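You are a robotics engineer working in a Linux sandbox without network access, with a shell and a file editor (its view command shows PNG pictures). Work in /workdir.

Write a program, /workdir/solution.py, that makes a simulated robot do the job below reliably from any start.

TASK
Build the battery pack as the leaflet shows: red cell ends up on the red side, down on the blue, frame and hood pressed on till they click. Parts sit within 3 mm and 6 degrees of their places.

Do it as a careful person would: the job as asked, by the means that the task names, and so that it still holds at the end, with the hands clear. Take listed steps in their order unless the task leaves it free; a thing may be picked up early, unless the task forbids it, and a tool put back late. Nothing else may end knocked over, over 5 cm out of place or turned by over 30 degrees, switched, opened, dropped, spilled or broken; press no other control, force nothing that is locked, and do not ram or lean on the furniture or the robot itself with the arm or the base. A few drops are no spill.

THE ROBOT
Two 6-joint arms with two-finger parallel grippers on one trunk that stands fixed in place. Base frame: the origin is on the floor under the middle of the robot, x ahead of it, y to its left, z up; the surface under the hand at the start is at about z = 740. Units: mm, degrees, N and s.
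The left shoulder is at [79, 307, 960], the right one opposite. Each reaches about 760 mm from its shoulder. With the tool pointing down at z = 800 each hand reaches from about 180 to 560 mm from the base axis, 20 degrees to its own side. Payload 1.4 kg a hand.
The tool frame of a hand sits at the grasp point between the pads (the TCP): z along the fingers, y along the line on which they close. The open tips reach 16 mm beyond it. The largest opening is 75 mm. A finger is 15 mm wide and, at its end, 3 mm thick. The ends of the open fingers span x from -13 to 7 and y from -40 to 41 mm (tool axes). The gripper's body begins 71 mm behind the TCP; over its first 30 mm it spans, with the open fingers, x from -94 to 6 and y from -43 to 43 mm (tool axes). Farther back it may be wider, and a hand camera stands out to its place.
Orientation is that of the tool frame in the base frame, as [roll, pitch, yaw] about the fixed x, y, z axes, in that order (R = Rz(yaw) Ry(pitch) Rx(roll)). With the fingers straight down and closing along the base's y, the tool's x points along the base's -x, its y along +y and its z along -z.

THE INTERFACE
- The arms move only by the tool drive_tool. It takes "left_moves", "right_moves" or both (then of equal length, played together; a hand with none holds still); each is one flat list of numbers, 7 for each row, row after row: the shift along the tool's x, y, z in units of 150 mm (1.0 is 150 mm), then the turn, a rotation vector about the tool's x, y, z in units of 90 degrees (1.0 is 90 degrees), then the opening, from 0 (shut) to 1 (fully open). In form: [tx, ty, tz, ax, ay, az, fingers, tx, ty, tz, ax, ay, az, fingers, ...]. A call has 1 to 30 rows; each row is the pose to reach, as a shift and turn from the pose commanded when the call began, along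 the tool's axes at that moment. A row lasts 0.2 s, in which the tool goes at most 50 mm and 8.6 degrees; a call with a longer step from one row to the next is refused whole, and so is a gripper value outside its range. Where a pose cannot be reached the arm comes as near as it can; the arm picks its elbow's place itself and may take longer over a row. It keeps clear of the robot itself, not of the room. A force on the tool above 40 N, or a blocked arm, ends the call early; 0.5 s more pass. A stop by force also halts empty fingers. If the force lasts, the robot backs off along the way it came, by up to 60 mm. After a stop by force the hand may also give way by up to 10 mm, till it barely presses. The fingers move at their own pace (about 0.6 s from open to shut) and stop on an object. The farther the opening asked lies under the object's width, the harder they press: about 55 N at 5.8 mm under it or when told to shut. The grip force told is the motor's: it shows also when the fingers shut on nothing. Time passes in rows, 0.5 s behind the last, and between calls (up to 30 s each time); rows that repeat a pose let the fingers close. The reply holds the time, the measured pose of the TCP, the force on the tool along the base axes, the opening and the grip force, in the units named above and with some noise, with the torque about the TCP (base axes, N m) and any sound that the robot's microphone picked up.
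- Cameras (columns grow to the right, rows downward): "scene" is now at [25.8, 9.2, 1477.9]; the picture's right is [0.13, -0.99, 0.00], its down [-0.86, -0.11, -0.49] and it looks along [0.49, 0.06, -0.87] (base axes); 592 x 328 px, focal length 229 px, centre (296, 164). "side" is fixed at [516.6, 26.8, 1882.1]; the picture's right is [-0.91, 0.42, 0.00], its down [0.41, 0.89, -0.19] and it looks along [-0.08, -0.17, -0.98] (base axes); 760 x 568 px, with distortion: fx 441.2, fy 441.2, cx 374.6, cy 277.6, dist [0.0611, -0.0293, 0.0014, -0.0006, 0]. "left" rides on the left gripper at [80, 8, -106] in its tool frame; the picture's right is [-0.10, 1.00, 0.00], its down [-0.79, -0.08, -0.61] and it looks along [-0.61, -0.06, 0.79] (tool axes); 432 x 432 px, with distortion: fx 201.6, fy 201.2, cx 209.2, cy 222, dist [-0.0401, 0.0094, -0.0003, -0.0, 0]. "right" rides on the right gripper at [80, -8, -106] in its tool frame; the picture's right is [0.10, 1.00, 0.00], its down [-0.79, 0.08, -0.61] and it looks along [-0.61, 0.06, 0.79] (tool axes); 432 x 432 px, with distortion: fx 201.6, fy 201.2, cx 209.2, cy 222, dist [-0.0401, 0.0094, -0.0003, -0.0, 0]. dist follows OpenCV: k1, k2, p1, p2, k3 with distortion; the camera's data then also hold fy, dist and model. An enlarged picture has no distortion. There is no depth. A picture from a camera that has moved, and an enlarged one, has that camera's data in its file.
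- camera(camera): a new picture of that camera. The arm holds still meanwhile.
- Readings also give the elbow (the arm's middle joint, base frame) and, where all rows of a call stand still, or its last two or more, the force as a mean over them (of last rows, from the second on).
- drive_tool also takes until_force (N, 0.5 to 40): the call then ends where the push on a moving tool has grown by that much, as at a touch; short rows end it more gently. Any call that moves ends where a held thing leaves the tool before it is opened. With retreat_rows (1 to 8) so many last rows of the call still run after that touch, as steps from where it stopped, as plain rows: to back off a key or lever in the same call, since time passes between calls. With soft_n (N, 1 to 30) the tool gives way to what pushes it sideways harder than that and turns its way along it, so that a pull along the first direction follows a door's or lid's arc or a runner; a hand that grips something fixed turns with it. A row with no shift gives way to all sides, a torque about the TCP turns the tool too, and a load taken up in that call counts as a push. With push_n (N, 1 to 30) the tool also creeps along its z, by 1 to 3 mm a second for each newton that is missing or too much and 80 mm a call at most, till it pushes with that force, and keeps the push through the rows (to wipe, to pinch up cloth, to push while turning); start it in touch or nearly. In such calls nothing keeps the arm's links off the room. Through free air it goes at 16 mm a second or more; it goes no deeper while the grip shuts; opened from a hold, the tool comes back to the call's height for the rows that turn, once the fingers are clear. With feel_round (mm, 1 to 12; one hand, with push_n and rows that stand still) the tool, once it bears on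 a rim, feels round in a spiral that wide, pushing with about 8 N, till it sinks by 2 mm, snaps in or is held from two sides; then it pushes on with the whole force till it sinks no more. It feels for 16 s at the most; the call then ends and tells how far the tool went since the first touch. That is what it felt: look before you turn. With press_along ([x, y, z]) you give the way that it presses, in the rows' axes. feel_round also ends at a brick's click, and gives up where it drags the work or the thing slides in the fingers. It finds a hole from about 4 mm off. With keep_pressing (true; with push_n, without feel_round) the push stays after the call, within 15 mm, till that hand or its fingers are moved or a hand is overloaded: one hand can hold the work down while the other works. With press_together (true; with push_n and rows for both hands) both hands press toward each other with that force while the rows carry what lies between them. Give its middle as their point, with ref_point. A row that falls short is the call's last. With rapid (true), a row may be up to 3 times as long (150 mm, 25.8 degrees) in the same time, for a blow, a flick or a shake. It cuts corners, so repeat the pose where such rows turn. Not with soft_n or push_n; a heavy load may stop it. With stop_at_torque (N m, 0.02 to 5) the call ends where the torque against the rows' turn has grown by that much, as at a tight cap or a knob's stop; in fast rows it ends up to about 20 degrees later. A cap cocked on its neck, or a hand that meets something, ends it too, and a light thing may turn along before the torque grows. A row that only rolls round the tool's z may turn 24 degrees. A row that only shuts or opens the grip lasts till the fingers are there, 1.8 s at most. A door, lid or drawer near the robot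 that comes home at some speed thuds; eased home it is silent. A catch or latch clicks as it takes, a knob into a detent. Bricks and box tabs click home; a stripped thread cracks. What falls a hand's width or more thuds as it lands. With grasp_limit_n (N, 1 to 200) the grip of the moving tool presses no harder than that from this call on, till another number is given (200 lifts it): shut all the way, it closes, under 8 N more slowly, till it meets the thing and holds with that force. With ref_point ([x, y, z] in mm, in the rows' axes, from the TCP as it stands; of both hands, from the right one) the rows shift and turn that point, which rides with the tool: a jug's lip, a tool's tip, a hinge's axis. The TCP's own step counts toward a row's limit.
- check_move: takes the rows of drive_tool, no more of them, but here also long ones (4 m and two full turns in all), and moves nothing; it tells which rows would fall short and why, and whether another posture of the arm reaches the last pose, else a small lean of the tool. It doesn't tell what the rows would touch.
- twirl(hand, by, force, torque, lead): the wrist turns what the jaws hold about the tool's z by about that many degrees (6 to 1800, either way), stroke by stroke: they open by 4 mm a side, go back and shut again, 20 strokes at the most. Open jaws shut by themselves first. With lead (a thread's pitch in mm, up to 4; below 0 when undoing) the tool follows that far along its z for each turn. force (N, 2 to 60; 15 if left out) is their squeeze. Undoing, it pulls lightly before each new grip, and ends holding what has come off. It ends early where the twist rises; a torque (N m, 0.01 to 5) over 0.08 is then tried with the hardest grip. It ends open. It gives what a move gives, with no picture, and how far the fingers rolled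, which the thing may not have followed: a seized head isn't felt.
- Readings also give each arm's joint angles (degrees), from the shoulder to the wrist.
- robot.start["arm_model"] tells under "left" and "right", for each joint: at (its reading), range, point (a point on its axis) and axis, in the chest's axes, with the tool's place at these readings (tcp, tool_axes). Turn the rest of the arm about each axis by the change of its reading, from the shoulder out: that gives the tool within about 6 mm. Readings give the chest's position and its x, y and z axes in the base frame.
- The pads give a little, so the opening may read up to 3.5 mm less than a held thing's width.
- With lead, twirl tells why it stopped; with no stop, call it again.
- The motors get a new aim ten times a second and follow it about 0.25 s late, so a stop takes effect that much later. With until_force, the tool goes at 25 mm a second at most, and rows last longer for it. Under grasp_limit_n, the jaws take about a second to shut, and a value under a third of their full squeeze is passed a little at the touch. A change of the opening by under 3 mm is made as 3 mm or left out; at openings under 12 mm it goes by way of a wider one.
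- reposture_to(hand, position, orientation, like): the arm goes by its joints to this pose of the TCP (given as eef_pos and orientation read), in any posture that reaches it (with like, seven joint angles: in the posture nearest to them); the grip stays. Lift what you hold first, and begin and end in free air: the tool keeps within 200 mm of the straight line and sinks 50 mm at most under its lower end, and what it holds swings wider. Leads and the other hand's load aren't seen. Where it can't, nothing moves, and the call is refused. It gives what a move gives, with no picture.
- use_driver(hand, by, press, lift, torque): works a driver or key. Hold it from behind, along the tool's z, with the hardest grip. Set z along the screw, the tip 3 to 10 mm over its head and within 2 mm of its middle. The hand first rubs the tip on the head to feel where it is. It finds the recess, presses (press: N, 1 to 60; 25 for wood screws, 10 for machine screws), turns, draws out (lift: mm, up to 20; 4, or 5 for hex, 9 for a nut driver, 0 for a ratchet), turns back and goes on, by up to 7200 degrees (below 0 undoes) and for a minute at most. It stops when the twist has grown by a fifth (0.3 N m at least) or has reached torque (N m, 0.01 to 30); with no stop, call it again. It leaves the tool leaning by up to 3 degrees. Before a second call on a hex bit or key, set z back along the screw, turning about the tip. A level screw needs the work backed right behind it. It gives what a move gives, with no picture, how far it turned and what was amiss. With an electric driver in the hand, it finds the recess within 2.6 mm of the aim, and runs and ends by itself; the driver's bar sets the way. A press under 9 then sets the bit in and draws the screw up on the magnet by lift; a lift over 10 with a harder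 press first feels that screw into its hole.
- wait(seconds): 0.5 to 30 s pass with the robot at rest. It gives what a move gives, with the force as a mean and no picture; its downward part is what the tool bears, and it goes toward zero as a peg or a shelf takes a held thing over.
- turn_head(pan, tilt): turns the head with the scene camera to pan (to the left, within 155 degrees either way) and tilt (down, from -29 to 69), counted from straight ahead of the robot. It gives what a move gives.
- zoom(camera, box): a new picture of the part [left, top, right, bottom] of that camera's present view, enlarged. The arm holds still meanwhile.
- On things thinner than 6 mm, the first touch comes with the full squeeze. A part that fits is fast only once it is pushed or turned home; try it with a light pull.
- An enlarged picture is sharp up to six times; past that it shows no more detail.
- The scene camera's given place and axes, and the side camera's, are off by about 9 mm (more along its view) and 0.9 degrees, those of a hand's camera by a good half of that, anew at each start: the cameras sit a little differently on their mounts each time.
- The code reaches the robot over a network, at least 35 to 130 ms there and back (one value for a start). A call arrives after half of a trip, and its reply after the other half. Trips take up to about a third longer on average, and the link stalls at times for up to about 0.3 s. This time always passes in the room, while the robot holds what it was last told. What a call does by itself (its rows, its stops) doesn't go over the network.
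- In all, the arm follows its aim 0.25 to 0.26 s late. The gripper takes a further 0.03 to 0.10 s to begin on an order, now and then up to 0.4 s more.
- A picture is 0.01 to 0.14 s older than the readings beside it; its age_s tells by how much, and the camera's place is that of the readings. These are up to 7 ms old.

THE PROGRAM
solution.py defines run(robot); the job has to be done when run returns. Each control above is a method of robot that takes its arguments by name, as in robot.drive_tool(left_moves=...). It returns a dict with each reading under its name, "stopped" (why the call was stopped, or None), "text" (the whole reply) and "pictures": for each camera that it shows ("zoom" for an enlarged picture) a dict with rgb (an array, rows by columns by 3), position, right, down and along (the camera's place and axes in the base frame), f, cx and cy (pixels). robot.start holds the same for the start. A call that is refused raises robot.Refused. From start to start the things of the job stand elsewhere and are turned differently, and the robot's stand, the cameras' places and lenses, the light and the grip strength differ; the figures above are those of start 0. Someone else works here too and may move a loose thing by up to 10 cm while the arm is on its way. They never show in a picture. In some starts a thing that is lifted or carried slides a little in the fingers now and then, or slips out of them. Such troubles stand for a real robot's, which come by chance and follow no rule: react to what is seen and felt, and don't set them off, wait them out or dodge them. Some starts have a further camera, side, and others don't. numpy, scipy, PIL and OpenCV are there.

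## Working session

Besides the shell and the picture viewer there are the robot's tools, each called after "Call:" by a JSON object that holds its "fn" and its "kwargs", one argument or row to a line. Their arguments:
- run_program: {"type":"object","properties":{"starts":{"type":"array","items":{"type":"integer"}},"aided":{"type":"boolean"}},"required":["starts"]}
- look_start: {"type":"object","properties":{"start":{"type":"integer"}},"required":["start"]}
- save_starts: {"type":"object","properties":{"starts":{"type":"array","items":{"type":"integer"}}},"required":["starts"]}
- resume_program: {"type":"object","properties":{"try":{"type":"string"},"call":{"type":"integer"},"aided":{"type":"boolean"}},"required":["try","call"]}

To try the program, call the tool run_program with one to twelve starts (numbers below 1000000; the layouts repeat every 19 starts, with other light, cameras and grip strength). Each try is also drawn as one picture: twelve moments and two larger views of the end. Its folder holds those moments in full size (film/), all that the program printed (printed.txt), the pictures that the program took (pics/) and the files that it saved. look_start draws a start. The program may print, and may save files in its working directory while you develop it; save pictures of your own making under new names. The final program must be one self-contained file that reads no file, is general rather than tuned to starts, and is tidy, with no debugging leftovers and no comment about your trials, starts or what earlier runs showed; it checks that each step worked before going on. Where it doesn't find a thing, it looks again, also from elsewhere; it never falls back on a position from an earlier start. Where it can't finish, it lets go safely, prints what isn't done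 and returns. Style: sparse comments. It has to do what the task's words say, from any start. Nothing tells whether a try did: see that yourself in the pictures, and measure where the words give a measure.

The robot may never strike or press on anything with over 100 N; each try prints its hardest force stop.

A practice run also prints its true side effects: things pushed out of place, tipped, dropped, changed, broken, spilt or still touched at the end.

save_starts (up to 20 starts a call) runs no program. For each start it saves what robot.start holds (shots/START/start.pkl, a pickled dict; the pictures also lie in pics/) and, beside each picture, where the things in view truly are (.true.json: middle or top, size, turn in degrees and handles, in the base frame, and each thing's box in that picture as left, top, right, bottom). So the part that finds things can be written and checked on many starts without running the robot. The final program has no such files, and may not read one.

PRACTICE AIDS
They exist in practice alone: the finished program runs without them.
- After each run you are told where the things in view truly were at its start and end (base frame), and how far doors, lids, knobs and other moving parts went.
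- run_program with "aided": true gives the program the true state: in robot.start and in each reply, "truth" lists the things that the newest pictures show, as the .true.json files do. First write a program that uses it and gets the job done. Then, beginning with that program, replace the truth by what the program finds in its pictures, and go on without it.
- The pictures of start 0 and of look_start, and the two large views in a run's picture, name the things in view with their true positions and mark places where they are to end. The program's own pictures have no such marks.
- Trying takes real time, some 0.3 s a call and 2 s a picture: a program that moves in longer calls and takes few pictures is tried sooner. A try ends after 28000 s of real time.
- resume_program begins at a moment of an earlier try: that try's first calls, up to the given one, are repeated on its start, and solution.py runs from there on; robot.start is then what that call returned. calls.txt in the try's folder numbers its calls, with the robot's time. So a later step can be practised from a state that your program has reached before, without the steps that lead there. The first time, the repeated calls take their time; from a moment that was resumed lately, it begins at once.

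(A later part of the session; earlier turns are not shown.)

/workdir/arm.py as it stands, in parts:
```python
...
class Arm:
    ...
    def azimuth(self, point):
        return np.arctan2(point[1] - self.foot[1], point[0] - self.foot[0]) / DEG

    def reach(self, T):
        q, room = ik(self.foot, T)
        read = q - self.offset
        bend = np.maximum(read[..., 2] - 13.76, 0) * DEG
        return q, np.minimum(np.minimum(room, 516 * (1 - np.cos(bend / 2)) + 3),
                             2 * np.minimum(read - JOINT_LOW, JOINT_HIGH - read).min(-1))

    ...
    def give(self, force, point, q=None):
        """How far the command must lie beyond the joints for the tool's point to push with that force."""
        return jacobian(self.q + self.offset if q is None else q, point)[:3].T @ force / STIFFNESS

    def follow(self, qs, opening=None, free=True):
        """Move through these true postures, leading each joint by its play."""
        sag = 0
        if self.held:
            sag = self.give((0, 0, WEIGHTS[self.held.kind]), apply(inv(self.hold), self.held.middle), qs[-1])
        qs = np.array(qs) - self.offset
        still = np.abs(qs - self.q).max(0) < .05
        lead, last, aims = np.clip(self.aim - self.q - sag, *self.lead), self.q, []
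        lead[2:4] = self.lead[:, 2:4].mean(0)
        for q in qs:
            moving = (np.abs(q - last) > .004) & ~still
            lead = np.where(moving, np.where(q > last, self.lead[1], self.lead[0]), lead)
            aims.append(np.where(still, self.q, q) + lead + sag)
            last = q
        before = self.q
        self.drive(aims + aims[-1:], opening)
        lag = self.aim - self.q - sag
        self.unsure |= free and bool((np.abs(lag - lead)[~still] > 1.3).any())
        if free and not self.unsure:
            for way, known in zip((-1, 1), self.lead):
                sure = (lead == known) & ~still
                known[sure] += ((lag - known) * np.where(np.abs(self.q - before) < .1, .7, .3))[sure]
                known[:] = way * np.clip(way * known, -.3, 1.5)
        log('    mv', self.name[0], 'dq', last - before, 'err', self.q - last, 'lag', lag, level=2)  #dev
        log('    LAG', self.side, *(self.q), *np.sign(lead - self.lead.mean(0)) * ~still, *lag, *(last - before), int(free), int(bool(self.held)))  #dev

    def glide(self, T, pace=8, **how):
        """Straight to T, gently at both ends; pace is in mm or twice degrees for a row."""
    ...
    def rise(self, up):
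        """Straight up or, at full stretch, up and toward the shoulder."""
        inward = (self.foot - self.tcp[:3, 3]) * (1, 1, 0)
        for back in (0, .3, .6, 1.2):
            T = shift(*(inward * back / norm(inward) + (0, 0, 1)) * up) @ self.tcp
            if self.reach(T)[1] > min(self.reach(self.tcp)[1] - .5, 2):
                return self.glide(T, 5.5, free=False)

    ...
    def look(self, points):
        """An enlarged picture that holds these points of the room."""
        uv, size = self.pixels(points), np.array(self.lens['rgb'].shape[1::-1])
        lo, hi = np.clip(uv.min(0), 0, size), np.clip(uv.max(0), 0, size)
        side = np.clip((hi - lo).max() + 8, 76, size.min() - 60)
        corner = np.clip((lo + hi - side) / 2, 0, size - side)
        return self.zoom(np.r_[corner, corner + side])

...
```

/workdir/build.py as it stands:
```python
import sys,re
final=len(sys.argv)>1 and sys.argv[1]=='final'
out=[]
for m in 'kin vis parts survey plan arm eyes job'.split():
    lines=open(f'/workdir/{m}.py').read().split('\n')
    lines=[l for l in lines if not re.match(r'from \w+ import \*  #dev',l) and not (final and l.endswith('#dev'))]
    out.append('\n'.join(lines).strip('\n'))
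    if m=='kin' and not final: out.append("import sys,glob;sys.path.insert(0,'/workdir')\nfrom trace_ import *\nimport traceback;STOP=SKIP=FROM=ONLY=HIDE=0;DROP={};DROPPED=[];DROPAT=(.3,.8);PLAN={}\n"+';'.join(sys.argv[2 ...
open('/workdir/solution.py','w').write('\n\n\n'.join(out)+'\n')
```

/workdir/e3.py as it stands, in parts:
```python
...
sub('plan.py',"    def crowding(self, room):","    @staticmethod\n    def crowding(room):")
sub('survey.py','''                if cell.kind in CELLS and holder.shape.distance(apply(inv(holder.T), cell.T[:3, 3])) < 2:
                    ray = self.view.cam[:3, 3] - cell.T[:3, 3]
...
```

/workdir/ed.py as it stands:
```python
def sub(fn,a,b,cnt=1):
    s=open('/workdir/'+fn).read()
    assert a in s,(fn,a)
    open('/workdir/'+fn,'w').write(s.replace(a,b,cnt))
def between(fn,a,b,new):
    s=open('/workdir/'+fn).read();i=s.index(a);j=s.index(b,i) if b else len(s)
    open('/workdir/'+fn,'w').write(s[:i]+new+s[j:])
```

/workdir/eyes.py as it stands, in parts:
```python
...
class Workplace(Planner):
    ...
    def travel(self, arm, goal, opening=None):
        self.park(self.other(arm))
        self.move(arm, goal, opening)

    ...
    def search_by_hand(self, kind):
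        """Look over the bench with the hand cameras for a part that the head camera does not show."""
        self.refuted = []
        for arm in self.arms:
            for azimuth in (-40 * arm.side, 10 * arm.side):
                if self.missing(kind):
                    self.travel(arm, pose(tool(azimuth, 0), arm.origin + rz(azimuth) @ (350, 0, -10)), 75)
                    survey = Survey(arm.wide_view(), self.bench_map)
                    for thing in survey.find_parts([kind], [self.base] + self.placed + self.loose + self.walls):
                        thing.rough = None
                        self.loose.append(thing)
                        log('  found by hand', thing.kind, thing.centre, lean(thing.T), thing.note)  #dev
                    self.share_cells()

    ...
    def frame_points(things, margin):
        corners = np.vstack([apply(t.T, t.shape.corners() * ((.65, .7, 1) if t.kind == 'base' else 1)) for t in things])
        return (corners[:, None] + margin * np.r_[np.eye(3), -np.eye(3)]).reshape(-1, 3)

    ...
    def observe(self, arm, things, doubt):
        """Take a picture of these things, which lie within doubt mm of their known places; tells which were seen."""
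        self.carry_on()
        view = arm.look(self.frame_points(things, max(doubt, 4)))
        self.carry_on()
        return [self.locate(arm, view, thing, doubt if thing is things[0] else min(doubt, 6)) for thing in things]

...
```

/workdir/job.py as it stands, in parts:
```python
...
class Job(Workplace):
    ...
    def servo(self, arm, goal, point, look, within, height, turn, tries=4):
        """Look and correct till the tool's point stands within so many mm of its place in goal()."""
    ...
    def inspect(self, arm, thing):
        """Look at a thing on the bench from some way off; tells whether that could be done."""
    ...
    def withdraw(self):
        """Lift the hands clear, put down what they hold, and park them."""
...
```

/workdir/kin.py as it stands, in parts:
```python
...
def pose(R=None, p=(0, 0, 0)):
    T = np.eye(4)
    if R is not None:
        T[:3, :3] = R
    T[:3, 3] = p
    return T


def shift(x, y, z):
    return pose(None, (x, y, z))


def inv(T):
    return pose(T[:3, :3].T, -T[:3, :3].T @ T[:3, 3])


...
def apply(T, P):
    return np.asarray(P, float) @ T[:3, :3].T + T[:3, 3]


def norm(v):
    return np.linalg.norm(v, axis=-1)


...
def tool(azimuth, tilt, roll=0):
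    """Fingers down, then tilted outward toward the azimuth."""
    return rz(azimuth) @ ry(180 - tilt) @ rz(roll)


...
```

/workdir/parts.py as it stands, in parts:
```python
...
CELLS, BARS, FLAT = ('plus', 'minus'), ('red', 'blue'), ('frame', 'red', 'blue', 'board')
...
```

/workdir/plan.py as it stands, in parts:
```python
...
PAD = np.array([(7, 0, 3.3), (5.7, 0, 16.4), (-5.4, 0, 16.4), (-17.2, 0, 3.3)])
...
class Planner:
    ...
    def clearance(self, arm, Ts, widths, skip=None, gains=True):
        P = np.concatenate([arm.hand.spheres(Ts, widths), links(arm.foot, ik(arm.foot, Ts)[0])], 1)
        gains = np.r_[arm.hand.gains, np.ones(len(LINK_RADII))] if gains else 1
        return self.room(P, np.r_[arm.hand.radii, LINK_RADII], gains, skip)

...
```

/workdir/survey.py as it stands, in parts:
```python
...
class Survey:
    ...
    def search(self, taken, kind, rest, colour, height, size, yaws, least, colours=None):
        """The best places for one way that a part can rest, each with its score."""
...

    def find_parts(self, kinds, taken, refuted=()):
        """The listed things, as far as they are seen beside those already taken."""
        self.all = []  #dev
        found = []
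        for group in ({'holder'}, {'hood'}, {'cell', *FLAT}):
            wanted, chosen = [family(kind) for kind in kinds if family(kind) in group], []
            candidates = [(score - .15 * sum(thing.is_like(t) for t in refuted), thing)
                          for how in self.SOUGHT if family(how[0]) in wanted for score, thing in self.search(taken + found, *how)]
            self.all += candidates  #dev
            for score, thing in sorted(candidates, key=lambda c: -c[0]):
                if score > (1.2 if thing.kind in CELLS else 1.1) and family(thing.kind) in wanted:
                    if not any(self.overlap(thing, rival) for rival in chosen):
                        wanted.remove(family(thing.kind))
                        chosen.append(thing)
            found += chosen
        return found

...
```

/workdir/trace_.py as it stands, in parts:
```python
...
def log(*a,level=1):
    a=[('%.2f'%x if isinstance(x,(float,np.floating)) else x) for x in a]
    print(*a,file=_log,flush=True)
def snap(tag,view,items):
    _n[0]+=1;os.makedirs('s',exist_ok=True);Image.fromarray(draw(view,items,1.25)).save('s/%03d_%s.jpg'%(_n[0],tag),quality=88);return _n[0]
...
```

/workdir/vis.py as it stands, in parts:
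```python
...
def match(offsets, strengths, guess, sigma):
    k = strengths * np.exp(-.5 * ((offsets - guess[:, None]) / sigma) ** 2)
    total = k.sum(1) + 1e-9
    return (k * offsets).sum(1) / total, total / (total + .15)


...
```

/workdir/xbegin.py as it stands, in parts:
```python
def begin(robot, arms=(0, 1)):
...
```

Call:
{"fn": "run_program", "kwargs": {
  "starts": [68,87,106,125,55,56,57]
}}

```text
start 68: the program ran to its end; ended at 218 s after 110 calls; force stops 0; side effects: none; picture: runs/035_start68/film.png
truly, at the start (base frame, mm): green pack cell middle [351.0, -31.0, 775.0], turned 24.0 degrees; green pack cell middle [639.0, 47.0, 775.0], turned 121.0 degrees; green pack cell middle [562.0, 160.0, 775.0], turned -179.0 degrees; green pack cell middle [504.0, 139.0, 779.0], turned -88.0 degrees; green pack cell middle [452.0, 187.0, 779.0], turned -88.0 degrees; green pack cell middle [500.0, 239.0, 779.0], turned -88.0 degrees; red bus bar middle [779.0, -210.0, 754.0], turned -179.0 degrees; blue bus bar middle [383.0, -342.0, 754.0], turned 68.0 degrees; green circuit board middle [491.0, -60.0, 749.0], turned 131.0 degrees; white spacer frame middle [531.0, -264.0, 749.0], turned -58.0 degrees; clear pack hood middle [505.0, -411.0, 773.0], turned -22.0 degrees; thing middle [571.0, 515.0, 778.0], turned -90.0 degrees; yellow cell holder middle [477.0, 188.0, 751.0], turned -88.0 degrees; thing middle [569.0, -695.0, 779.0], turned -90.0 degrees
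truly, at the end (base frame, mm): green pack cell middle [351.0, -31.0, 775.0], turned 24.0 degrees; green pack cell middle [639.0, 47.0, 775.0], turned 121.0 degrees; green pack cell middle [562.0, 160.0, 775.0], turned -179.0 degrees; green pack cell middle [504.0, 139.0, 779.0], turned -88.0 degrees; green pack cell middle [452.0, 187.0, 779.0], turned -88.0 degrees; green pack cell middle [500.0, 239.0, 779.0], turned -88.0 degrees; red bus bar middle [779.0, -210.0, 754.0], turned -179.0 degrees; blue bus bar middle [383.0, -342.0, 754.0], turned 68.0 degrees; green circuit board middle [491.0, -60.0, 749.0], turned 131.0 degrees; white spacer frame middle [531.0, -264.0, 749.0], turned -58.0 degrees; clear pack hood middle [505.0, -411.0, 773.0], turned -22.0 degrees
Setback: no grip reaches the red bus bar
Setback: no grip reaches the red bus bar
Setback: no grip reaches the red bus bar
Setback: no grip reaches the red bus bar
Setback: no grip reaches the red bus bar
Not done: red bus bar, cell with its red end down, cell with its red end down, cell with its red end down, cell with its red end up, cell with its red end up, cell with its red end up, frame, blue bus bar, circuit board, hood

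start 87: the program ran to its end; ended at 221 s after 110 calls; force stops 0; side effects: none; picture: runs/035_start87/film.png
truly, at the start (base frame, mm): green pack cell middle [351.0, -31.0, 775.0], turned 24.0 degrees; green pack cell middle [639.0, 47.0, 775.0], turned 121.0 degrees; green pack cell middle [562.0, 160.0, 775.0], turned -179.0 degrees; green pack cell middle [504.0, 139.0, 779.0], turned -88.0 degrees; green pack cell middle [452.0, 187.0, 779.0], turned -88.0 degrees; green pack cell middle [500.0, 239.0, 779.0], turned -88.0 degrees; red bus bar middle [779.0, -210.0, 754.0], turned -179.0 degrees; blue bus bar middle [383.0, -342.0, 754.0], turned 68.0 degrees; green circuit board middle [491.0, -60.0, 749.0], turned 131.0 degrees; white spacer frame middle [531.0, -264.0, 749.0], turned -58.0 degrees; clear pack hood middle [505.0, -411.0, 773.0], turned -22.0 degrees; thing middle [571.0, 515.0, 778.0], turned -90.0 degrees; yellow cell holder middle [477.0, 188.0, 751.0], turned -88.0 degrees; pack base middle [630.0, -90.0, 781.0], turned -90.0 degrees
truly, at the end (base frame, mm): green pack cell middle [351.0, -31.0, 775.0], turned 24.0 degrees; green pack cell middle [639.0, 47.0, 775.0], turned 121.0 degrees; green pack cell middle [562.0, 160.0, 775.0], turned -179.0 degrees; green pack cell middle [504.0, 139.0, 779.0], turned -88.0 degrees; green pack cell middle [452.0, 187.0, 779.0], turned -88.0 degrees; green pack cell middle [500.0, 239.0, 779.0], turned -88.0 degrees; red bus bar middle [779.0, -210.0, 754.0], turned -179.0 degrees; blue bus bar middle [383.0, -342.0, 754.0], turned 68.0 degrees; green circuit board middle [491.0, -60.0, 749.0], turned 131.0 degrees; white spacer frame middle [531.0, -264.0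, 749.0], turned -58.0 degrees; clear pack hood middle [505.0, -411.0, 773.0], turned -22.0 degrees
Setback: no grip reaches the red bus bar
Setback: no grip reaches the red bus bar
Setback: no grip reaches the red bus bar
Setback: no grip reaches the red bus bar
Setback: no grip reaches the red bus bar
Not done: red bus bar, cell with its red end down, cell with its red end down, cell with its red end down, cell with its red end up, cell with its red end up, cell with its red end up, frame, blue bus bar, circuit board, hood

start 106: the program ran to its end; ended at 236 s after 112 calls; force stops 0; side effects: none; picture: runs/035_start106/film.png
truly, at the start (base frame, mm): green pack cell middle [351.0, -31.0, 775.0], turned 24.0 degrees; green pack cell middle [639.0, 47.0, 775.0], turned 121.0 degrees; green pack cell middle [562.0, 160.0, 775.0], turned -179.0 degrees; green pack cell middle [504.0, 139.0, 779.0], turned -88.0 degrees; green pack cell middle [452.0, 187.0, 779.0], turned -88.0 degrees; green pack cell middle [500.0, 239.0, 779.0], turned -88.0 degrees; red bus bar middle [779.0, -210.0, 754.0], turned -179.0 degrees; blue bus bar middle [383.0, -342.0, 754.0], turned 68.0 degrees; green circuit board middle [491.0, -60.0, 749.0], turned 131.0 degrees; white spacer frame middle [531.0, -264.0, 749.0], turned -58.0 degrees; clear pack hood middle [505.0, -411.0, 773.0], turned -22.0 degrees; thing middle [571.0, 515.0, 778.0], turned -90.0 degrees; yellow cell holder middle [477.0, 188.0, 751.0], turned -88.0 degrees; pack base middle [630.0, -90.0, 781.0], turned -90.0 degrees
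truly, at the end (base frame, mm): green pack cell middle [351.0, -31.0, 775.0], turned 24.0 degrees; green pack cell middle [639.0, 47.0, 775.0], turned 121.0 degrees; green pack cell middle [562.0, 160.0, 775.0], turned -179.0 degrees; green pack cell middle [504.0, 139.0, 779.0], turned -88.0 degrees; green pack cell middle [452.0, 187.0, 779.0], turned -88.0 degrees; green pack cell middle [500.0, 239.0, 779.0], turned -88.0 degrees; red bus bar middle [779.0, -210.0, 754.0], turned -179.0 degrees; blue bus bar middle [383.0, -342.0, 754.0], turned 68.0 degrees; green circuit board middle [491.0, -60.0, 749.0], turned 131.0 degrees; white spacer frame middle [531.0, -264.0, 749.0], turned -58.0 degrees; clear pack hood middle [505.0, -411.0, 773.0], turned -22.0 degrees
Setback: a pose is out of the reach of the right arm
Setback: no grip reaches the red bus bar
Setback: no grip reaches the red bus bar
Setback: no grip reaches the red bus bar
Setback: the right arm was stopped
Not done: red bus bar, cell with its red end down, cell with its red end down, cell with its red end down, cell with its red end up, cell with its red end up, cell with its red end up, frame, blue bus bar, circuit board, hood

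start 125: the program ran to its end; ended at 146 s after 71 calls; force stops 0; side effects: none; picture: runs/035_start125/film.png
truly, at the start (base frame, mm): green pack cell middle [351.0, -31.0, 775.0], turned 24.0 degrees; green pack cell middle [639.0, 47.0, 775.0], turned 121.0 degrees; green pack cell middle [562.0, 160.0, 775.0], turned -179.0 degrees; green pack cell middle [504.0, 139.0, 779.0], turned -88.0 degrees; green pack cell middle [452.0, 187.0, 779.0], turned -88.0 degrees; green pack cell middle [500.0, 239.0, 779.0], turned -88.0 degrees; red bus bar middle [779.0, -210.0, 754.0], turned -179.0 degrees; blue bus bar middle [383.0, -342.0, 754.0], turned 68.0 degrees; green circuit board middle [491.0, -60.0, 749.0], turned 131.0 degrees; white spacer frame middle [531.0, -264.0, 749.0], turned -58.0 degrees; clear pack hood middle [505.0, -411.0, 773.0], turned -22.0 degrees; thing middle [571.0, 515.0, 778.0], turned -90.0 degrees; yellow cell holder middle [477.0, 188.0, 751.0], turned -88.0 degrees; pack base middle [630.0, -90.0, 781.0], turned -90.0 degrees; thing middle [571.0, 725.0, 778.0], turned -90.0 degrees
truly, at the end (base frame, mm): green pack cell middle [351.0, -31.0, 775.0], turned 24.0 degrees; green pack cell middle [639.0, 47.0, 775.0], turned 121.0 degrees; green pack cell middle [562.0, 160.0, 775.0], turned -179.0 degrees; green pack cell middle [504.0, 139.0, 779.0], turned -88.0 degrees; green pack cell middle [452.0, 187.0, 779.0], turned -88.0 degrees; green pack cell middle [500.0, 239.0, 779.0], turned -88.0 degrees; red bus bar middle [779.0, -210.0, 754.0], turned -179.0 degrees; blue bus bar middle [383.0, -342.0, 754.0], turned 68.0 degrees; green circuit board middle [491.0, -60.0, 749.0],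 turned 131.0 degrees; white spacer frame middle [527.0, -265.0, 749.0], turned -58.0 degrees; clear pack hood middle [505.0, -411.0, 773.0], turned -22.0 degrees
Setback: the right arm was stopped
Setback: the right arm was stopped
Setback: the right arm was stopped
Setback: the red bus bar is not where it was
Setback: the right arm was stopped
Not done: red bus bar, cell with its red end down, cell with its red end down, cell with its red end down, cell with its red end up, cell with its red end up, cell with its red end up, frame, blue bus bar, circuit board, hood

start 55: the program ran to its end; ended at 184 s after 108 calls; force stops 0; side effects: none; picture: runs/035_start55/film.png
truly, at the start (base frame, mm): green pack cell middle [520.0, 97.0, 775.0], turned -70.0 degrees; green pack cell middle [518.0, 197.0, 775.0], turned -157.0 degrees; green pack cell middle [540.0, -17.0, 775.0], turned -53.0 degrees; green pack cell middle [582.0, 299.0, 779.0], turned -75.0 degrees; green pack cell middle [520.0, 334.0, 779.0], turned -75.0 degrees; green pack cell middle [556.0, 395.0, 779.0], turned -75.0 degrees; red bus bar middle [404.0, -359.0, 754.0], turned -142.0 degrees; blue bus bar middle [495.0, -65.0, 754.0], turned 9.0 degrees; green circuit board middle [437.0, 41.0, 749.0], turned -104.0 degrees; white spacer frame middle [416.0, -208.0, 749.0], turned -7.0 degrees; clear pack hood middle [652.0, -211.0, 773.0], turned -111.0 degrees; yellow cell holder middle [545.0, 341.0, 751.0], turned -75.0 degrees; pack base middle [630.0, 60.0, 781.0], turned -90.0 degrees; thing middle [571.0, 665.0, 778.0], turned -90.0 degrees
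truly, at the end (base frame, mm): green pack cell middle [520.0, 97.0, 775.0], turned -70.0 degrees; green pack cell middle [518.0, 197.0, 775.0], turned -157.0 degrees; green pack cell middle [540.0, -17.0, 775.0], turned -53.0 degrees; green pack cell middle [582.0, 299.0, 779.0], turned -75.0 degrees; green pack cell middle [643.0, 60.0, 789.0], turned -94.0 degrees; green pack cell middle [556.0, 395.0, 779.0], turned -75.0 degrees; red bus bar middle [404.0, -359.0, 754.0], turned -142.0 degrees; blue bus bar middle [495.0, -65.0, 754.0], turned 9.0 degrees; green circuit board middle [437.0, 41.0, 749.0], turned -104.0 degrees; white spacer frame middle [416.0, -208.0, 749.0], turned -7.0 degrees; clear pack hood middle [652.0, -211.0, 773.0], turned -111.0 degrees
Not done: cell with its red end down, cell with its red end down, cell with its red end up, cell with its red end up, cell with its red end up, frame, blue bus bar, red bus bar, circuit board, hood

start 56: the program ran to its end; ended at 148 s after 71 calls; force stops 0; side effects: none; picture: runs/035_start56/film.png
truly, at the start (base frame, mm): green pack cell middle [517.0, 149.0, 775.0], turned 120.0 degrees; green pack cell middle [606.0, 273.0, 775.0], turned -102.0 degrees; green pack cell middle [410.0, 202.0, 775.0], turned -2.0 degrees; green pack cell middle [484.0, 305.0, 779.0], turned -69.0 degrees; green pack cell middle [419.0, 334.0, 779.0], turned -69.0 degrees; green pack cell middle [448.0, 399.0, 779.0], turned -69.0 degrees; red bus bar middle [560.0, -198.0, 754.0], turned -32.0 degrees; blue bus bar middle [467.0, 69.0, 754.0], turned 79.0 degrees; green circuit board middle [375.0, 55.0, 749.0], turned 120.0 degrees; white spacer frame middle [368.0,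 -119.0, 749.0], turned -165.0 degrees; clear pack hood middle [668.0, -365.0, 773.0], turned -34.0 degrees; yellow cell holder middle [443.0, 343.0, 751.0], turned -69.0 degrees; pack base middle [630.0, 60.0, 781.0], turned -90.0 degrees
truly, at the end (base frame, mm): green pack cell middle [517.0, 149.0, 775.0], turned 120.0 degrees; green pack cell middle [606.0, 273.0, 775.0], turned -102.0 degrees; green pack cell middle [410.0, 202.0, 775.0], turned -2.0 degrees; green pack cell middle [484.0, 305.0, 779.0], turned -69.0 degrees; green pack cell middle [419.0, 334.0, 779.0], turned -69.0 degrees; green pack cell middle [448.0, 399.0, 779.0], turned -69.0 degrees; red bus bar middle [560.0, -198.0, 754.0], turned -32.0 degrees; blue bus bar middle [467.0, 69.0, 754.0], turned 79.0 degrees; green circuit board middle [350.0, 1.0, 749.0], turned -150.0 degrees; white spacer frame middle [368.0, -119.0, 749.0], turned -165.0 degrees; clear pack hood middle [668.0, -365.0, 773.0], turned -34.0 degrees
Not done: circuit board, cell with its red end down, cell with its red end down, cell with its red end down, cell with its red end up, cell with its red end up, cell with its red end up, frame, blue bus bar, red bus bar, hood

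start 57: the program ran to its end; ended at 422 s after 308 calls; force stops 0; side effects: none; picture: runs/035_start57/film.png
truly, at the start (base frame, mm): green pack cell middle [613.0, 86.0, 775.0], turned -39.0 degrees; green pack cell middle [519.0, 355.0, 775.0], turned -179.0 degrees; green pack cell middle [417.0, -35.0, 775.0], turned 68.0 degrees; green pack cell middle [500.0, 143.0, 779.0], turned -95.0 degrees; green pack cell middle [454.0, 197.0, 779.0], turned -95.0 degrees; green pack cell middle [508.0, 242.0, 779.0], turned -95.0 degrees; red bus bar middle [463.0, -233.0, 754.0], turned -24.0 degrees; blue bus bar middle [423.0, -150.0, 754.0], turned -162.0 degrees; green circuit board middle [425.0, -397.0, 749.0], turned 97.0 degrees; white spacer frame middle [318.0, 59.0, 749.0], turned -158.0 degrees; clear pack hood middle [553.0, -473.0, 773.0], turned 1.0 degrees; thing middle [521.0, 565.0, 778.0], turned -90.0 degrees; yellow cell holder middle [479.0, 195.0, 751.0], turned -95.0 degrees; pack base middle [580.0, -40.0, 781.0], turned -90.0 degrees; thing middle [627.0, 565.0, 778.0], turned -90.0 degrees
truly, at the end (base frame, mm): green pack cell middle [613.0, 86.0, 775.0], turned -39.0 degrees; green pack cell middle [519.0, 355.0, 775.0], turned -179.0 degrees; green pack cell middle [417.0, -35.0, 775.0], turned 68.0 degrees; green pack cell middle [500.0, 143.0, 779.0], turned -95.0 degrees; green pack cell middle [454.0, 197.0, 779.0], turned -95.0 degrees; green pack cell middle [508.0, 242.0, 779.0], turned -95.0 degrees; red bus bar middle [463.0, -233.0, 754.0], turned -24.0 degrees; blue bus bar middle [611.0, -51.0, 794.0], turned -133.0 degrees; green circuit board middle [425.0, -397.0, 749.0], turned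 97.0 degrees; white spacer frame middle [318.0, 59.0, 749.0], turned -158.0 degrees; clear pack hood middle [553.0, -473.0, 773.0], turned 1.0 degrees
Setback: the blue bus bar is not where it was
Setback: the blue bus bar does not sit in its place
Setback: the blue bus bar does not sit in its place
Setback: no grip reaches the blue bus bar
Setback: no grip reaches the blue bus bar
Not done: blue bus bar, cell with its red end down, cell with its red end down, cell with its red end down, cell with its red end up, cell with its red end up, cell with its red end up, frame, red bus bar, circuit board, hood
```

```bash
cd /workdir && for s in 68 87 106 125; do echo == $s; grep "^mount right" runs/035_start$s/log.txt; grep offset runs/035_start$s/log.txt | tail -1 | cut -c1-130; done; V="offset\|LAG\|chi\|distrust\|truth\|survey" ./lg 035_start125 "TAKE red" | head -40;  V="offset\|LAG\|chi\|distrust\|truth\|survey" ./lg 035_start106 "TAKE red" | head -40; grep -h "found by" runs/035_start5[567]/log.txt
```

```text
== 68
mount right [-2.05 -1.46 -6.66  0.22  0.24  0.24] 0.74
      offset [  0.12  -0.35  -0.71  -4.78   1.42  -0.4  -23.15  -1.    -1.16] at [ 785.76 -210.36  740.02] left [-0.49  3.36 -2.05
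== 87
mount right [-3.28 -3.48 -3.    0.55  0.01 -0.15] 0.72
      offset [ -0.01  -0.31  -0.61  -4.78   0.3    0.31 -22.05  -1.9   -1.89] at [ 784.84 -208.83  740.  ] left [ 0.22  0.75 -0.44
== 106
mount right [-4.64 -0.39  2.02 -0.24 -0.16 -0.05] 0.71
      offset [  0.16  -0.58  -0.59  -4.22   0.49   0.08 -19.42  -1.45  -1.19] at [ 781.77 -205.08  739.96] left [-0.57  0.97 -0.67
== 125
mount right [ 2.37 -0.43  0.29 -0.33 -0.19  0.22] 0.76
      offset [  0.41  -1.74  -1.2   -4.8    1.08   1.04 -21.3   -3.9   -3.5 ] at [ 788.63 -207.88  739.99] left [ 0.   -0.42  0.01
TAKE red right stage q [9.13 82.38 35.14 8.83 7.18 5.15] cost 39.87 [72.4]
 mv r dq [-10.76 27.24 -27.1 -26.16 19.02 51.38] err [0.03 -0.34 -0.28 0.04 -0.07 -0.1 ] lag [-0.24 1.11 -0.03 -0.32 0.39 0.5 ]
 see 9 r red q 0.75 moved [1.01 12.9 1.05 0.24 -0.2 0.27]
 TEXT 80.50 stopped in row 11 (right hand): the arm was blocked; the commanded pose is now the measured one
TROUBLE the right arm was stopped [80.5] 
 mv r dq [0. -2.72 -2.38 5.1 0. 0. ] err [-0.03 -3.33 -0.52 0.11 -0.04 -0.04] lag [0.03 2.73 0.29 0.49 0.04 0.04]
 TEXT 91.50 stopped in row 30 (right hand): the arm was blocked; the commanded pose is now the measured one
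TROUBLE the right arm was stopped [91.5] 
 TEXT 93.40 stopped in row 3 (right hand): the arm was blocked; the commanded pose is now the measured one
TROUBLE the right arm was stopped [93.4] 
 mv r dq [-33.85 -74.34 66.75 -9.62 -1.98 -1.94] err [-0.08 -0.25 0. 0. 0.17 -0.09] lag [-0.13 -0.36 0.27 -0.29 -0.4 -0.23]
 mv r dq [93.03 57.83 -21.83 -15.63 0.04 1.01] err [0.06 0.16 0.35 -0.19 -0.44 0.3 ] lag [0.18 0.71 -0.57 -0.1 0.12 0.13]
 see 10 r red q 0.75 moved [-4.04 -2.71 -4.85 0.6 2.13 0.87]
TAKE red right stage q [8.8 85.56 28.81 11.91 6.38 4.56] cost 67.56 [120.2]
 mv r dq [0.65 32.67 -28.96 -42.6 5.77 3.25] err [0.09 -0.13 0.05 -0.62 -0.03 -0.02] lag [0.14 0.96 -0.38 0.38 0.37 0.36]
 see 11 r red q 0.77 moved [0.64 -6.73 -19.78 -2.71 -1.23 -0.71]
 mv r dq [0.3 6.63 -5.45 1.74 1.19 0.3 ] err [0.03 4.71 -3.52 3.32 -0.03 0.29] lag [0.17 -3.85 3.18 -2.72 0.38 0.05]
 see 12 r red q 0.03 moved [-0.28 0.12 2.4 0.13 0.03 -0. ]
 see 13 r red q 0.22 moved [-17.21 -2.18 9.55 -2.1 -0.87 0.04]
TROUBLE the red bus bar is not where it was [129.2] 
 mv r dq [0. -5.07 2.42 2.66 -0. -0. ] err [0.05 0.26 -0.86 0.22 0.13 0.08] lag [0.13 -0.79 0.52 0.38 0.22 -0.03]
 TEXT 141.00 stopped in row 30 (right hand): the arm was blocked; the commanded pose is now the measured one
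TROUBLE the right arm was stopped [141.0] 
 mv r dq [-33.85 -35.91 17.82 17.91 -2.64 -2.14] err [-0.18 -0.21 0.14 0.04 -0.12 -0.11] lag [-0.01 -0.32 0.13 0.56 -0.17 -0.18]
END 11 [146.0] 111.14
TAKE red right stage q [9.43 84.75 28.74 15.03 6.3 4.85] cost 70.67 [72.0]
 mv r dq [-11.29 29.81 -33.62 -20.02 17.45 50.53] err [0.02 -0.17 -0.23 -0.37 0.39 0.15] lag [-0.27 0.72 0.45 0.15 -0.02 0.23]
 see 9 r red q 0.79 moved [8.19 15.67 -5.97 -0.8 -0.27 -0.83]
TROUBLE a pose is out of the reach of the right arm [78.5] 
 mv r dq [0.02 -8.68 9.5 -0.82 0.02 0.01] err [-0.21 0.51 1.4 -0.1 -0.06 0.16] lag [-0.08 -1.01 -1.12 0.7 0.02 0.05]
 mv r dq [-94.34 -81.3 41.34 56.05 -6.71 -5.34] err [-0.14 -0.13 -0.05 0.28 -0.01 -0.05] lag [-0.12 -0.37 0.33 0.32 -0.29 -0.16]
 mv r dq [93.24 54.72 -19.7 -15.75 0.28 0.97] err [0.07 0.12 -0.27 -0.12 0.13 0.08] lag [0.18 0.48 -0.25 0.01 0.12 0.26]
 see 10 r red q 0.76 moved [-0.67 -7.91 -5.99 0.36 2.37 -0.2 ]
TROUBLE no grip reaches the red bus bar [112.3] 
 mv r dq [0. 0.63 -9.08 8.44 0. 0. ] err [0.16 0.5 -0.04 0.15 0.1 0.06] lag [0.02 0.07 -0.4 0.37 0.01 0.2 ]
 mv r dq [-93.44 -55.99 29.18 6.73 -1.36 -1.05] err [0.41 -0.23 0.1 0.12 0.06 0.33] lag [-0.63 -0.24 0.2 0.4 -0.36 -0.53]
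 mv r dq [92.63 64.87 -19.71 -25.4 1.05 0.55] err [0.09 0.22 -0.78 0.58 0.07 0.27] lag [0.13 0.34 0.33 -0.65 0.14 0.04]
 see 11 r red q 0.78 moved [-3.03 -4.99 -4.25 -0.23 0.1 -0.27]
TROUBLE no grip reaches the red bus bar [146.6] 
 mv r dq [0. -1.42 -5.39 6.81 0. 0. ] err [-0.04 0.69 0.15 0.26 -0.02 -0.03] lag [0.17 -1.09 -0.36 0.22 0.16 0.07]
 mv r dq [-92.92 -64.03 25.49 17.7 -0.34 -0.96] err [-0.04 -0.02 -0.05 0.21 0.16 -0.14] lag [-0.3 -0.38 0.32 0.28 -0.47 -0.15]
 mv r dq [93.09 44.45 8.94 -33.83 0.17 1. ] err [-0.09 -0.14 0.02 0.16 0.12 0.06] lag [0.28 0.64 0.27 -0.4 0.07 0.17]
 see 12 r red q 0.67 moved [-2.22 -5.12 -6.59 -0.16 0.46 -0.32]
TROUBLE no grip reaches the red bus bar [182.0] 
 mv r dq [0. -2.2 -4.75 6.96 0. 0. ] err [0.03 0.73 -0.16 0.43 -0.03 -0.07] lag [0.2 -1.13 -0.05 -0.01 0.1 0.24]
 mv r dq [-92.98 -43.05 -3.87 26.35 -0.47 -0.84] err [0.08 -0.21 0.65 -0.16 -0.02 -0.03] lag [-0.41 -0.19 -0.86 0.58 -0.34 -0.22]
 mv r dq [80.58 56.56 -25.44 -9.72 -7.6 -30.62] err [-0.19 -0.31 -0.45 -0.14 -0.26 -0.35] lag [0.42 0.85 0.04 -0.15 -0.1 0.11]
 see 13 r red q 0.78 moved [-3.41 -6. -4.74 -0.12 0.5 -0.35]
TAKE red right stage q [9.11 85.54 27.13 15.84 6.3 4.85] cost 78.26 [216.1]
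 TEXT 222.10 stopped in row 16 (right hand): the arm was blocked; the commanded pose is now the measured one
TROUBLE the right arm was stopped [222.1] 
 mv r dq [0.02 -12.46 17.4 -4.94 0.01 0.01] err [-0.02 -3.58 3.84 -3.37 0.04 -0.03] lag [0. 3.25 -3.56 3.12 -0.06 0.01]
 mv r dq [-94.08 -80.93 38.96 56.29 -5.99 -4.84] err [-0.13 0.14 0.01 0.05 -0.01 0.09] lag [-0.23 -0.47 0.27 0.41 -0.27 -0.23]
END 11 [236.5] 198.38
  found by hand plus [ 141.26 -344.22  750.51] 89.99 (0.5950013602179839, np.float64(0.6607843028758866))
  found by hand minus [517.94 337.08 778.95] 0.12 (0.6253949414295075, np.float64(0.9581598932985905))
  found by hand plus [510.5  197.03 774.91] 0.12 (0.7688581552568582, np.float64(0.8136511723745685))
  found by hand board [374.75  49.39 749.46] 0.26 (0.7900345282104971, np.float64(1.1249579598610862))
  found by hand blue [ 423.13 -149.34  753.13] 0.23 (0.690020170311247, np.float64(1.069077564784658))
  found by hand blue [ 335.75 -104.23  753.11] 0.05 (0.8170633993337697, np.float64(1.0735249454863587))
  found by hand blue [628.7   -8.2  760.03] 90.26 (0.5993670334675822, np.float64(0.8129692394655179))
  found by hand blue [627.87  -6.26 760.02] 90.23 (0.6067218932808564, np.float64(0.8001558990934039))
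```

```bash
cd /workdir && python3 - <<'EOF'
import glob,re,numpy as np
rows=[]
for d in sorted(glob.glob('runs/02[5-9]_*')+glob.glob('runs/03*')):
    try: L=open(d+'/log.txt').read().split('\n')
    except: continue
    for i,l in enumerate(L):
        if re.match('TAKE|INSERT|PRESS',l):
            q=np.array(re.search(r'\[(.*?)\]',l).group(1).split(),float)
            if len(q)==6 and q[2]<55:
                nxt=next((x for x in L[i+1:] if re.match('TAKE|INSERT|PRESS|TROUBLE|END',x)),'')
                rows.append((q[2],d[5:],' '.join(l.split()[:3]),nxt[:50]))
for r in sorted(rows):
    if not r[1].endswith(('49','start11','106','125')): print(*r)
EOF
for d in runs/032_* runs/034_* runs/027_*; do echo -n "$(( ${d##*start} % 19 )):"; for a in l r; do grep -A2 "  see [0-9]* $a base" $d/log.txt | grep offset | tail -1 | tr -d '[]' | awk '{printf " J4 %s x %s |",$5,$8}'; done; echo; done | sort -n; cat xb.sh xbegin.py
```

```text
27.05 031_start34 INSERT red q TROUBLE the red bus bar has shifted too far in the
33.7 034_start47 TAKE minus left TROUBLE the cell with its red end down is not wher
35.53 034_start46 INSERT minus q TAKE minus left stage q [ 2.11 57.32 75.46 20.25 4
37.75 034_start47 TAKE plus left TROUBLE a pose is out of the reach of the left arm
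38.39 034_start51 TAKE plus right TAKE plus left final q [ -6.12  35.58 122.53  31.2
38.85 034_start47 TAKE plus left TROUBLE the cell with its red end up is not where 
39.08 032_start44 INSERT board q TAKE hood right tow q [ 11.76  82.5   57.43 -37.04
39.35 032_start36 INSERT blue q TAKE red right final q [ -0.53  32.02 154.49 -60.4
39.6 031_start36 INSERT blue q TAKE red right final q [ -0.96  31.84 154.37 -60.2
40.56 025_start5 TAKE hood right INSERT hood q [ 40.18  72.53  53.9  -41.62  39.81 
40.79 027_start6 INSERT board q TAKE hood right tow q [  8.48  77.23  69.72 -46.4 
40.91 034_start53 TAKE red left TROUBLE the red bus bar is not where it was [1952.
41.0 025_start6 INSERT board q TROUBLE the hood is not seen [1013.9]
41.1 027_start4 INSERT blue q TROUBLE something is in the way of the right hand 
41.13 027_start10 INSERT blue q TAKE red right final q [-10.97  46.98 101.53 -14.7
41.41 031_start39 TAKE board right INSERT board q [35.11 57.12 48.69 41.63 20.62 28.8
41.76 025_start6 INSERT blue q TAKE red left final q [-21.38  48.61  91.91  13.98
42.09 027_start6 INSERT blue q TAKE red left final q [-22.85  47.27  93.89  12.36
42.31 032_start35 INSERT red q TAKE board right stage q [ 46.04  34.38 112.03  23
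42.41 025_start8 INSERT blue q TROUBLE the blue bus bar does not go in [718.5]
42.46 032_start34 INSERT red q TAKE board left final q [-12.43  37.95 120.85 -19.
42.51 031_start37 TAKE hood right TAKE hood left final q [-42.07  26.76 124.42  33.3
43.15 032_start39 TAKE board right INSERT board q [34.99 57.03 49.41 40.75 20.79 28.2
44.03 031_start35 INSERT red q TROUBLE the red bus bar does not go in [767.9]
44.33 031_start37 INSERT red q TROUBLE something is in the way of the right hand 
44.6 025_start5 INSERT board q TAKE hood right final q [-21.64  24.21 124.35  31.
46.1 025_start8 TAKE minus right INSERT minus q [ 20.08  58.44  72.37 -17.86  -0.1 
46.51 031_start33 TAKE board left INSERT board q [-4.12 53.6  52.73 43.85 -1.4  -4.1
46.57 032_start33 TAKE board left INSERT board q [-4.24 53.7  52.32 44.12 -1.94 -4.3
46.65 027_start6 TAKE hood right TROUBLE something is in the way of the right hand 
46.68 033_start41 TAKE minus right TAKE minus right final q [ 29.29  37.98 134.55  27
46.87 034_start53 TAKE red right TROUBLE the red bus bar is not where it was [1548.
47.06 033_start43 TAKE minus left TROUBLE the cell with its red end down is not wher
47.1 033_start43 TAKE minus left TROUBLE the cell with its red end down is not wher
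47.5 027_start14 TAKE board left INSERT board q [-4.27 51.9  54.67 43.22 -1.71 -3.5
47.93 027_start10 INSERT board q TAKE hood right tow q [  6.06  63.29 102.03 -55.32
48.11 033_start43 TAKE minus left TROUBLE the cell with its red end down does not si
48.5 034_start47 TAKE minus left TROUBLE no grip reaches the cell with its red end 
48.58 025_start5 INSERT blue q TAKE red right stage q [20.06 65.64 57.94 21.26 20
48.69 031_start39 INSERT board q TAKE hood right final q [ 23.65  53.76  72.1   57.
48.95 032_start39 INSERT frame q PRESS frame left [-31.88  55.86  59.65  26.68 -14.
49.08 025_start8 INSERT minus q TAKE plus right final q [ 39.17  44.66 101.2  -21.
49.11 032_start37 INSERT red q TAKE board left stage q [-38.52  40.24 101.09  27.
49.41 032_start39 INSERT board q TAKE hood right final q [ 23.61  54.71  71.61  57.
49.58 025_start8 INSERT frame q PRESS frame right [25.42 61.66 59.38  3.89 12.42  
49.86 034_start53 INSERT frame q TROUBLE the base is not seen [509.5]
50.02 025_start14 TAKE board left INSERT board q [-4.04 52.16 55.82 41.98 -2.08 -3.6
50.28 034_start53 TAKE red right TROUBLE the red bus bar is not where it was [2054.
50.31 033_start43 TAKE minus left TAKE minus left final q [ 14.15  48.05  97.56  50.
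50.66 025_start7 INSERT board q TAKE hood right final q [-11.09  58.61  62.32  58.
50.99 033_start43 TAKE minus left TROUBLE the left arm was stopped [253.5]
51.05 033_start41 TAKE minus right TROUBLE forced drop [220.5]
51.09 027_start10 TAKE plus left INSERT plus q [-26.55  60.22  70.69 -19.87   3.12 
51.25 031_start39 INSERT frame q PRESS frame left [-31.75  55.82  60.2   26.2  -14.
51.38 032_start44 INSERT blue q TAKE red left final q [-22.19  49.67  91.27  13.46
51.45 027_start10 INSERT red q TAKE board right final q [-11.54  53.32  83.33  29
51.76 025_start10 INSERT frame q PRESS frame right [24.21 60.62 61.29  3.05 12.62  
51.99 027_start10 INSERT frame q PRESS frame right [25.58 60.29 58.26  8.44 12.31  
52.08 034_start52 TAKE red left TROUBLE the red bus bar is not where it was [1691.
52.09 025_start10 TAKE plus left INSERT plus q [-27.71  60.18  70.2  -19.09   2.7  
52.14 034_start52 TAKE red left TROUBLE the red bus bar is not where it was [1381.
52.17 027_start6 TAKE hood right TROUBLE something is in the way of the right hand 
52.32 032_start33 INSERT board q TAKE hood right tow q [ 15.21  68.89  88.43 -48.26
52.57 035_start57 INSERT blue q TROUBLE the blue bus bar does not sit in its place
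52.6 034_start54 INSERT blue q TAKE red right final q [-12.06  52.03  87.94  52.2
52.61 032_start34 INSERT blue q TAKE red right final q [-23.22  30.8  128.48  11.2
52.71 025_start10 TAKE minus right INSERT minus q [24.33 63.36 59.02 -5.43  5.12  2.0
52.73 031_start33 INSERT board q TAKE hood right tow q [ 18.48  69.49  86.65 -45.21
52.73 031_start44 INSERT minus q TROUBLE the left arm was stopped [762.8]
52.77 033_start38 TAKE minus left TAKE minus left final q [-28.53  43.83 107.5   47.
52.98 027_start9 TAKE hood right TROUBLE something is in the way of the right hand 
53.09 031_start34 INSERT blue q TAKE red right final q [-23.75  29.32 138.35 -11.1
53.31 027_start6 INSERT frame q PRESS frame left [-25.48  55.93  60.35  22.84 -10.
53.42 025_start7 INSERT minus q TAKE minus left final q [ -6.03  35.26 118.46 -29.
53.68 025_start6 INSERT frame q PRESS frame left [-24.33  55.33  63.37  18.41 -10.
53.85 034_start45 INSERT minus q TAKE minus left stage q [-15.13  44.03 108.12 -23.
53.9 025_start5 INSERT hood q PRESS hood left [-22.77  55.16  62.41   9.25 -11.2
54.22 034_start51 INSERT minus q TAKE plus right final q [38.13 47.22 85.1   7.55 -
54.28 034_start53 TAKE red right TROUBLE the red bus bar is not where it was [1839.
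54.4 034_start46 INSERT minus q TAKE plus right final q [ 39.48  43.89 102.15 -22.
54.45 033_start40 TAKE minus right TROUBLE forced drop [192.6]
54.67 027_start14 INSERT board q TAKE hood right tow q [ 15.57  70.53  86.33 -47.63
54.7 031_start36 INSERT red q TAKE board left final q [-39.1   38.67 123.55 -29.
54.79 034_start51 TAKE plus right INSERT plus q [ 14.62  41.69  98.95 -19.94  -4.31 
1: J4 -2.11 x -7.51 | J4 3.41 x 7.75 |
4: J4 -1.99 x -7.55 | J4 1.85 x -0.62 |
6: J4 -1.27 x 2.94 | J4 -3.16 x -11.87 |
6: J4 -1.33 x -2.72 | J4 -2.34 x -14.99 |
7: J4 -0.36 x 1.73 | J4 0.51 x 0.44 |
8: J4 0.4 x -2.42 | J4 -0.45 x -2.4 |
9: J4 1.65 x 12.45 | J4 3.01 x 12.05 |
9: J4 3.07 x 11.77 | J4 4.94 x 16.46 |
10: J4 -1.5 x -8.11 | J4 1.49 x 3.98 |
11: J4 -0.38 x 0.32 | J4 -6.24 x -25.33 |
11: J4 -1.06 x -1.01 | J4 -6.49 x -19.99 |
12: J4 -0.69 x -4.35 | J4 -2.11 x -10.86 |
13: J4 -0.07 x 2.91 | J4 -2.87 x -9.74 |
14: J4 -0.43 x -1.89 | J4 -0.74 x 0.64 |
14: J4 0.37 x 3.91 | J4 -2.07 x -3.48 |
14: J4 0.56 x 0.92 | J4 1.29 x 4.84 |
15: J4 0.38 x -0.39 | J4 -0.96 x -3.28 |
15: J4 0.73 x -0.12 | J4 0.8 x 4.11 |
16: J4 -2.33 x -7.57 | J4 -2.39 x -0.08 |
16: J4 -2.54 x -9.44 | J4 -0.48 x -0.88 |
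17: J4 -2.16 x -9.87 | J4 -0.51 x -1.86 |
18: J4 1.16 x 3.89 | J4 -0.49 x 1.44 |
#!/bin/bash
# xb.sh expfile [dev vars] : dev build with run() replaced by the experiment's
f=$1; shift; cd /workdir; python3 build.py dev "$@"; cat $f >> solution.py


def begin(robot, arms=(0, 1)):
    J = Job(robot)
    skipped, J.todo = J.todo[:SKIP], J.todo[SKIP:]
    if FROM:
        S = Survey(View(stitch(*pickle.load(open('/workdir/runs/%s/survey0.pkl' % FROM, 'rb')))))
        J.base, J.walls, J.bench = S.find_base(), S.walls, cv2.convexHull(S.xy[S.bench].astype(np.float32))
    for kind, seat in skipped:
        if kind in CELLS or kind == 'frame': J.base.shape = J.base.shape.joined(SHAPES[kind], seat[:3, 3])
        else: J.placed.append(Thing(kind, J.base.T @ seat))
    J.survey()
    for k in arms: J.calibrate(J.arms[k])
    return J
```

```bash
cd /workdir && V="offset\|LAG\|  mv\|distrust\|survey" ./lg 035_start57 "found by" | head -42 | cut -c1-150; for s in 55 56 57 68 87 106 125; do grep -A1 "  chi" runs/035_start$s/log.txt | grep -c GATE; done
```

```text
 found by hand blue [423.13 -149.34 753.13] 0.23 (0.690020170311247, np.float64(1.069077564784658))
TAKE blue right final q [34.99 30.23 126.22 2.78 39.49 58.98] cost 3.98 [115.5]
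 see 12 r blue q 0.09 moved [-0.9 27.13 21.96 3.65 -1.98 7.7 ]
 see 13 r blue q 0.15 moved [-35.94 4.37 9.87 1.17 3.74 26.1 ]
TROUBLE the blue bus bar is not where it was [124.3] 
 truth 1 []
 found by hand blue [335.75 -104.23 753.11] 0.05 (0.8170633993337697, np.float64(1.0735249454863587))
TAKE blue left final q [-47.56 43.47 105.59 -1.65 37.38 43.44] cost 5.19 [181.6]
 see 17 l blue q 0.77 moved [-7.57 4.13 1.52 0.18 -0.06 -1.49]
 chi 0.24
 see 18 l blue q 0.76 moved [0.39 0.44 -0. 0.06 -0.27 0.07]
 chi 0.12
 servo [-0.09 -0.21 -0.24] 0.18
 see 19 l blue q 0.77 moved [0.01 0.45 -0.03 -0.01 0.21 0.01]
 chi 0.09
 servo [0.43 0.09 0.72] 0.20
 gripped 7.80 9
 see 20 l blue q 0.78 moved [-0.36 0.82 -0.03 0.24 0.29 -0.72]
 chi 0.26
INSERT blue q [-34.45 60.22 52.57 19.53 -4.15 -3.53] [217.9]
WATCH [-116.63 -248.04 276.78 1. ] [7.55 30.95 66.16 60.37 -34.36 -52.63]
 see 21 r base q 0.79 moved [-1.83 1.71 -0.43 -0.07 -0.27 0.05]
 chi 0.96
 see 22 l base q 0.79 moved [-0.79 -2.68 -0.09 0.08 -0.24 0.03]
 chi 0.68
 see 23 l blue q 0.78 moved [-0.59 0.18 -0.24 0.53 0.62 -0.19]
 chi 0.67
 see 24 r base q 0.80 moved [-0.15 -0.14 -0.01 -0.08 -0.03 -0.06]
 chi 0.14
 see 25 r blue q 0.70 moved [-2.81 -5.88 -4.48 -0.58 0.71 0.55]
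 chi 3.81
 see 26 l base q 0.78 moved [-1.42 -1.83 -0.66 0.09 0.07 -0.13]
 chi 1.29
 see 27 l blue q 0.77 moved [-0.74 0.07 -0.05 0.22 0.91 -0.29]
 chi 0.51
 see 28 r base q 0.80 moved [-0.15 -0.65 0.41 -0.02 -0.02 -0.06]
 chi 0.19
 see 29 r blue q 0.70 moved [-0.54 -2.35 -1.49 -0.61 0.09 0.6 ]
 chi 1.38
 servo [-1.52 -2.27 -1.08] 0.40
 see 30 l base q 0.79 moved [-0.54 -0.6 -0.19 0.03 0.01 -0.01]
 chi 0.50
0
0
0
0
0
0
0
```

```bash
cd /workdir && python3 - <<'EOF'
from ed import *
sub('arm.py','''    def follow(self, qs, opening=None, free=True):
        """Move through these true postures, leading each joint by its play."""
        sag = 0
''','''    def follow(self, qs, opening=None, free=True, press=0):
        """Move through these true postures, leading each joint by its play, and bear down with so many newtons."""
        sag = self.give((0, 0, -press), PAD[1], qs[-1])
''')
sub('survey.py',"def find_parts(self, kinds, taken, refuted=()):","def find_parts(self, kinds, taken, refuted=(), least=1.1):")
sub('survey.py',"if score > (1.2 if thing.kind in CELLS else 1.1) and","if score > max(least, 1.2 * (thing.kind in CELLS)) and")
sub('eyes.py',"[self.base] + self.placed + self.loose + self.walls):","[self.base] + self.placed + self.loose + self.walls, least=1.45):")
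EOF
cat xbegin.py > x6.py; cat >> x6.py <<'EOF'


def run(robot):
    J = begin(robot, (1,))
    arm = J.arms[1]
    bar = [t for t in J.loose if t.kind == 'red'][0]
    J.inspect(arm, bar)
    roll, tilt, width, force = VAR
    best = None
    for sign in (-1, 1):
        corner = np.array([5.3, 0, 16.]); R = tool(arm.azimuth(bar.centre), tilt, roll * sign)
        corner[1] = -np.sign(R[2, 1]) * 2.9 if not width else np.sign(R[2, 1]) * width / 2
        hole = np.array([np.sign((inv(bar.T)[:3, :3] @ R[:, 1])[0] * R[2, 1]) * -6 * bool(width), -44 + 4, 8])
        T = pose(R, apply(bar.T, hole) - R @ corner)
        q, room = arm.reach(T); cl = J.clearance(arm, T[None], np.array([width]), bar, False)[0]
        log('OPTION', sign, q, room, cl)
        if best is None or room + cl > best[0]: best = (room + cl, inv(bar.T) @ T, corner)
    _, T, corner = best

    def goal(up):
        return shift(0, 0, up) @ bar.T @ T
    J.travel(arm, goal(40), width)
    J.observe(arm, [bar], 14)
    for up in (16, 3):
        arm.glide(goal(up), 4)
        J.servo(arm, lambda: goal(up), lambda: corner, lambda: J.observe(arm, [bar], 3), 1, 1.5, 1.5)
    before = bar.T[:3, 3].copy()
    arm.glide(goal(0), 3, free=False, press=force)
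    log('PRESSED', apply(inv(bar.T) @ arm.tcp, corner), arm.q)
    J.observe(arm, [bar], 3)
    start = apply(arm.tcp, corner); inward = (arm.foot - start) * (1, 1, 0); inward /= norm(inward)
    for k in (1, 2, 3):
        arm.glide(shift(*inward * 22 * k) @ shift(*before - bar.T[:3, 3]) @ goal(0), 3, free=False, press=force)
        log('DRAGGED', apply(arm.tcp, corner) - start, arm.q)
        snap('drag', arm.look(J.frame_points([bar], 30)), [])
    arm.rise(40)
    J.withdraw()
EOF
./xb.sh x6.py "PLAN={68:dict(VAR=(45,62,0,1.5)),87:dict(VAR=(60,62,0,1.5)),106:dict(VAR=(75,62,0,1.5)),125:dict(VAR=(28,60,13.6,1.5))}"
```

```text
(no output)
```

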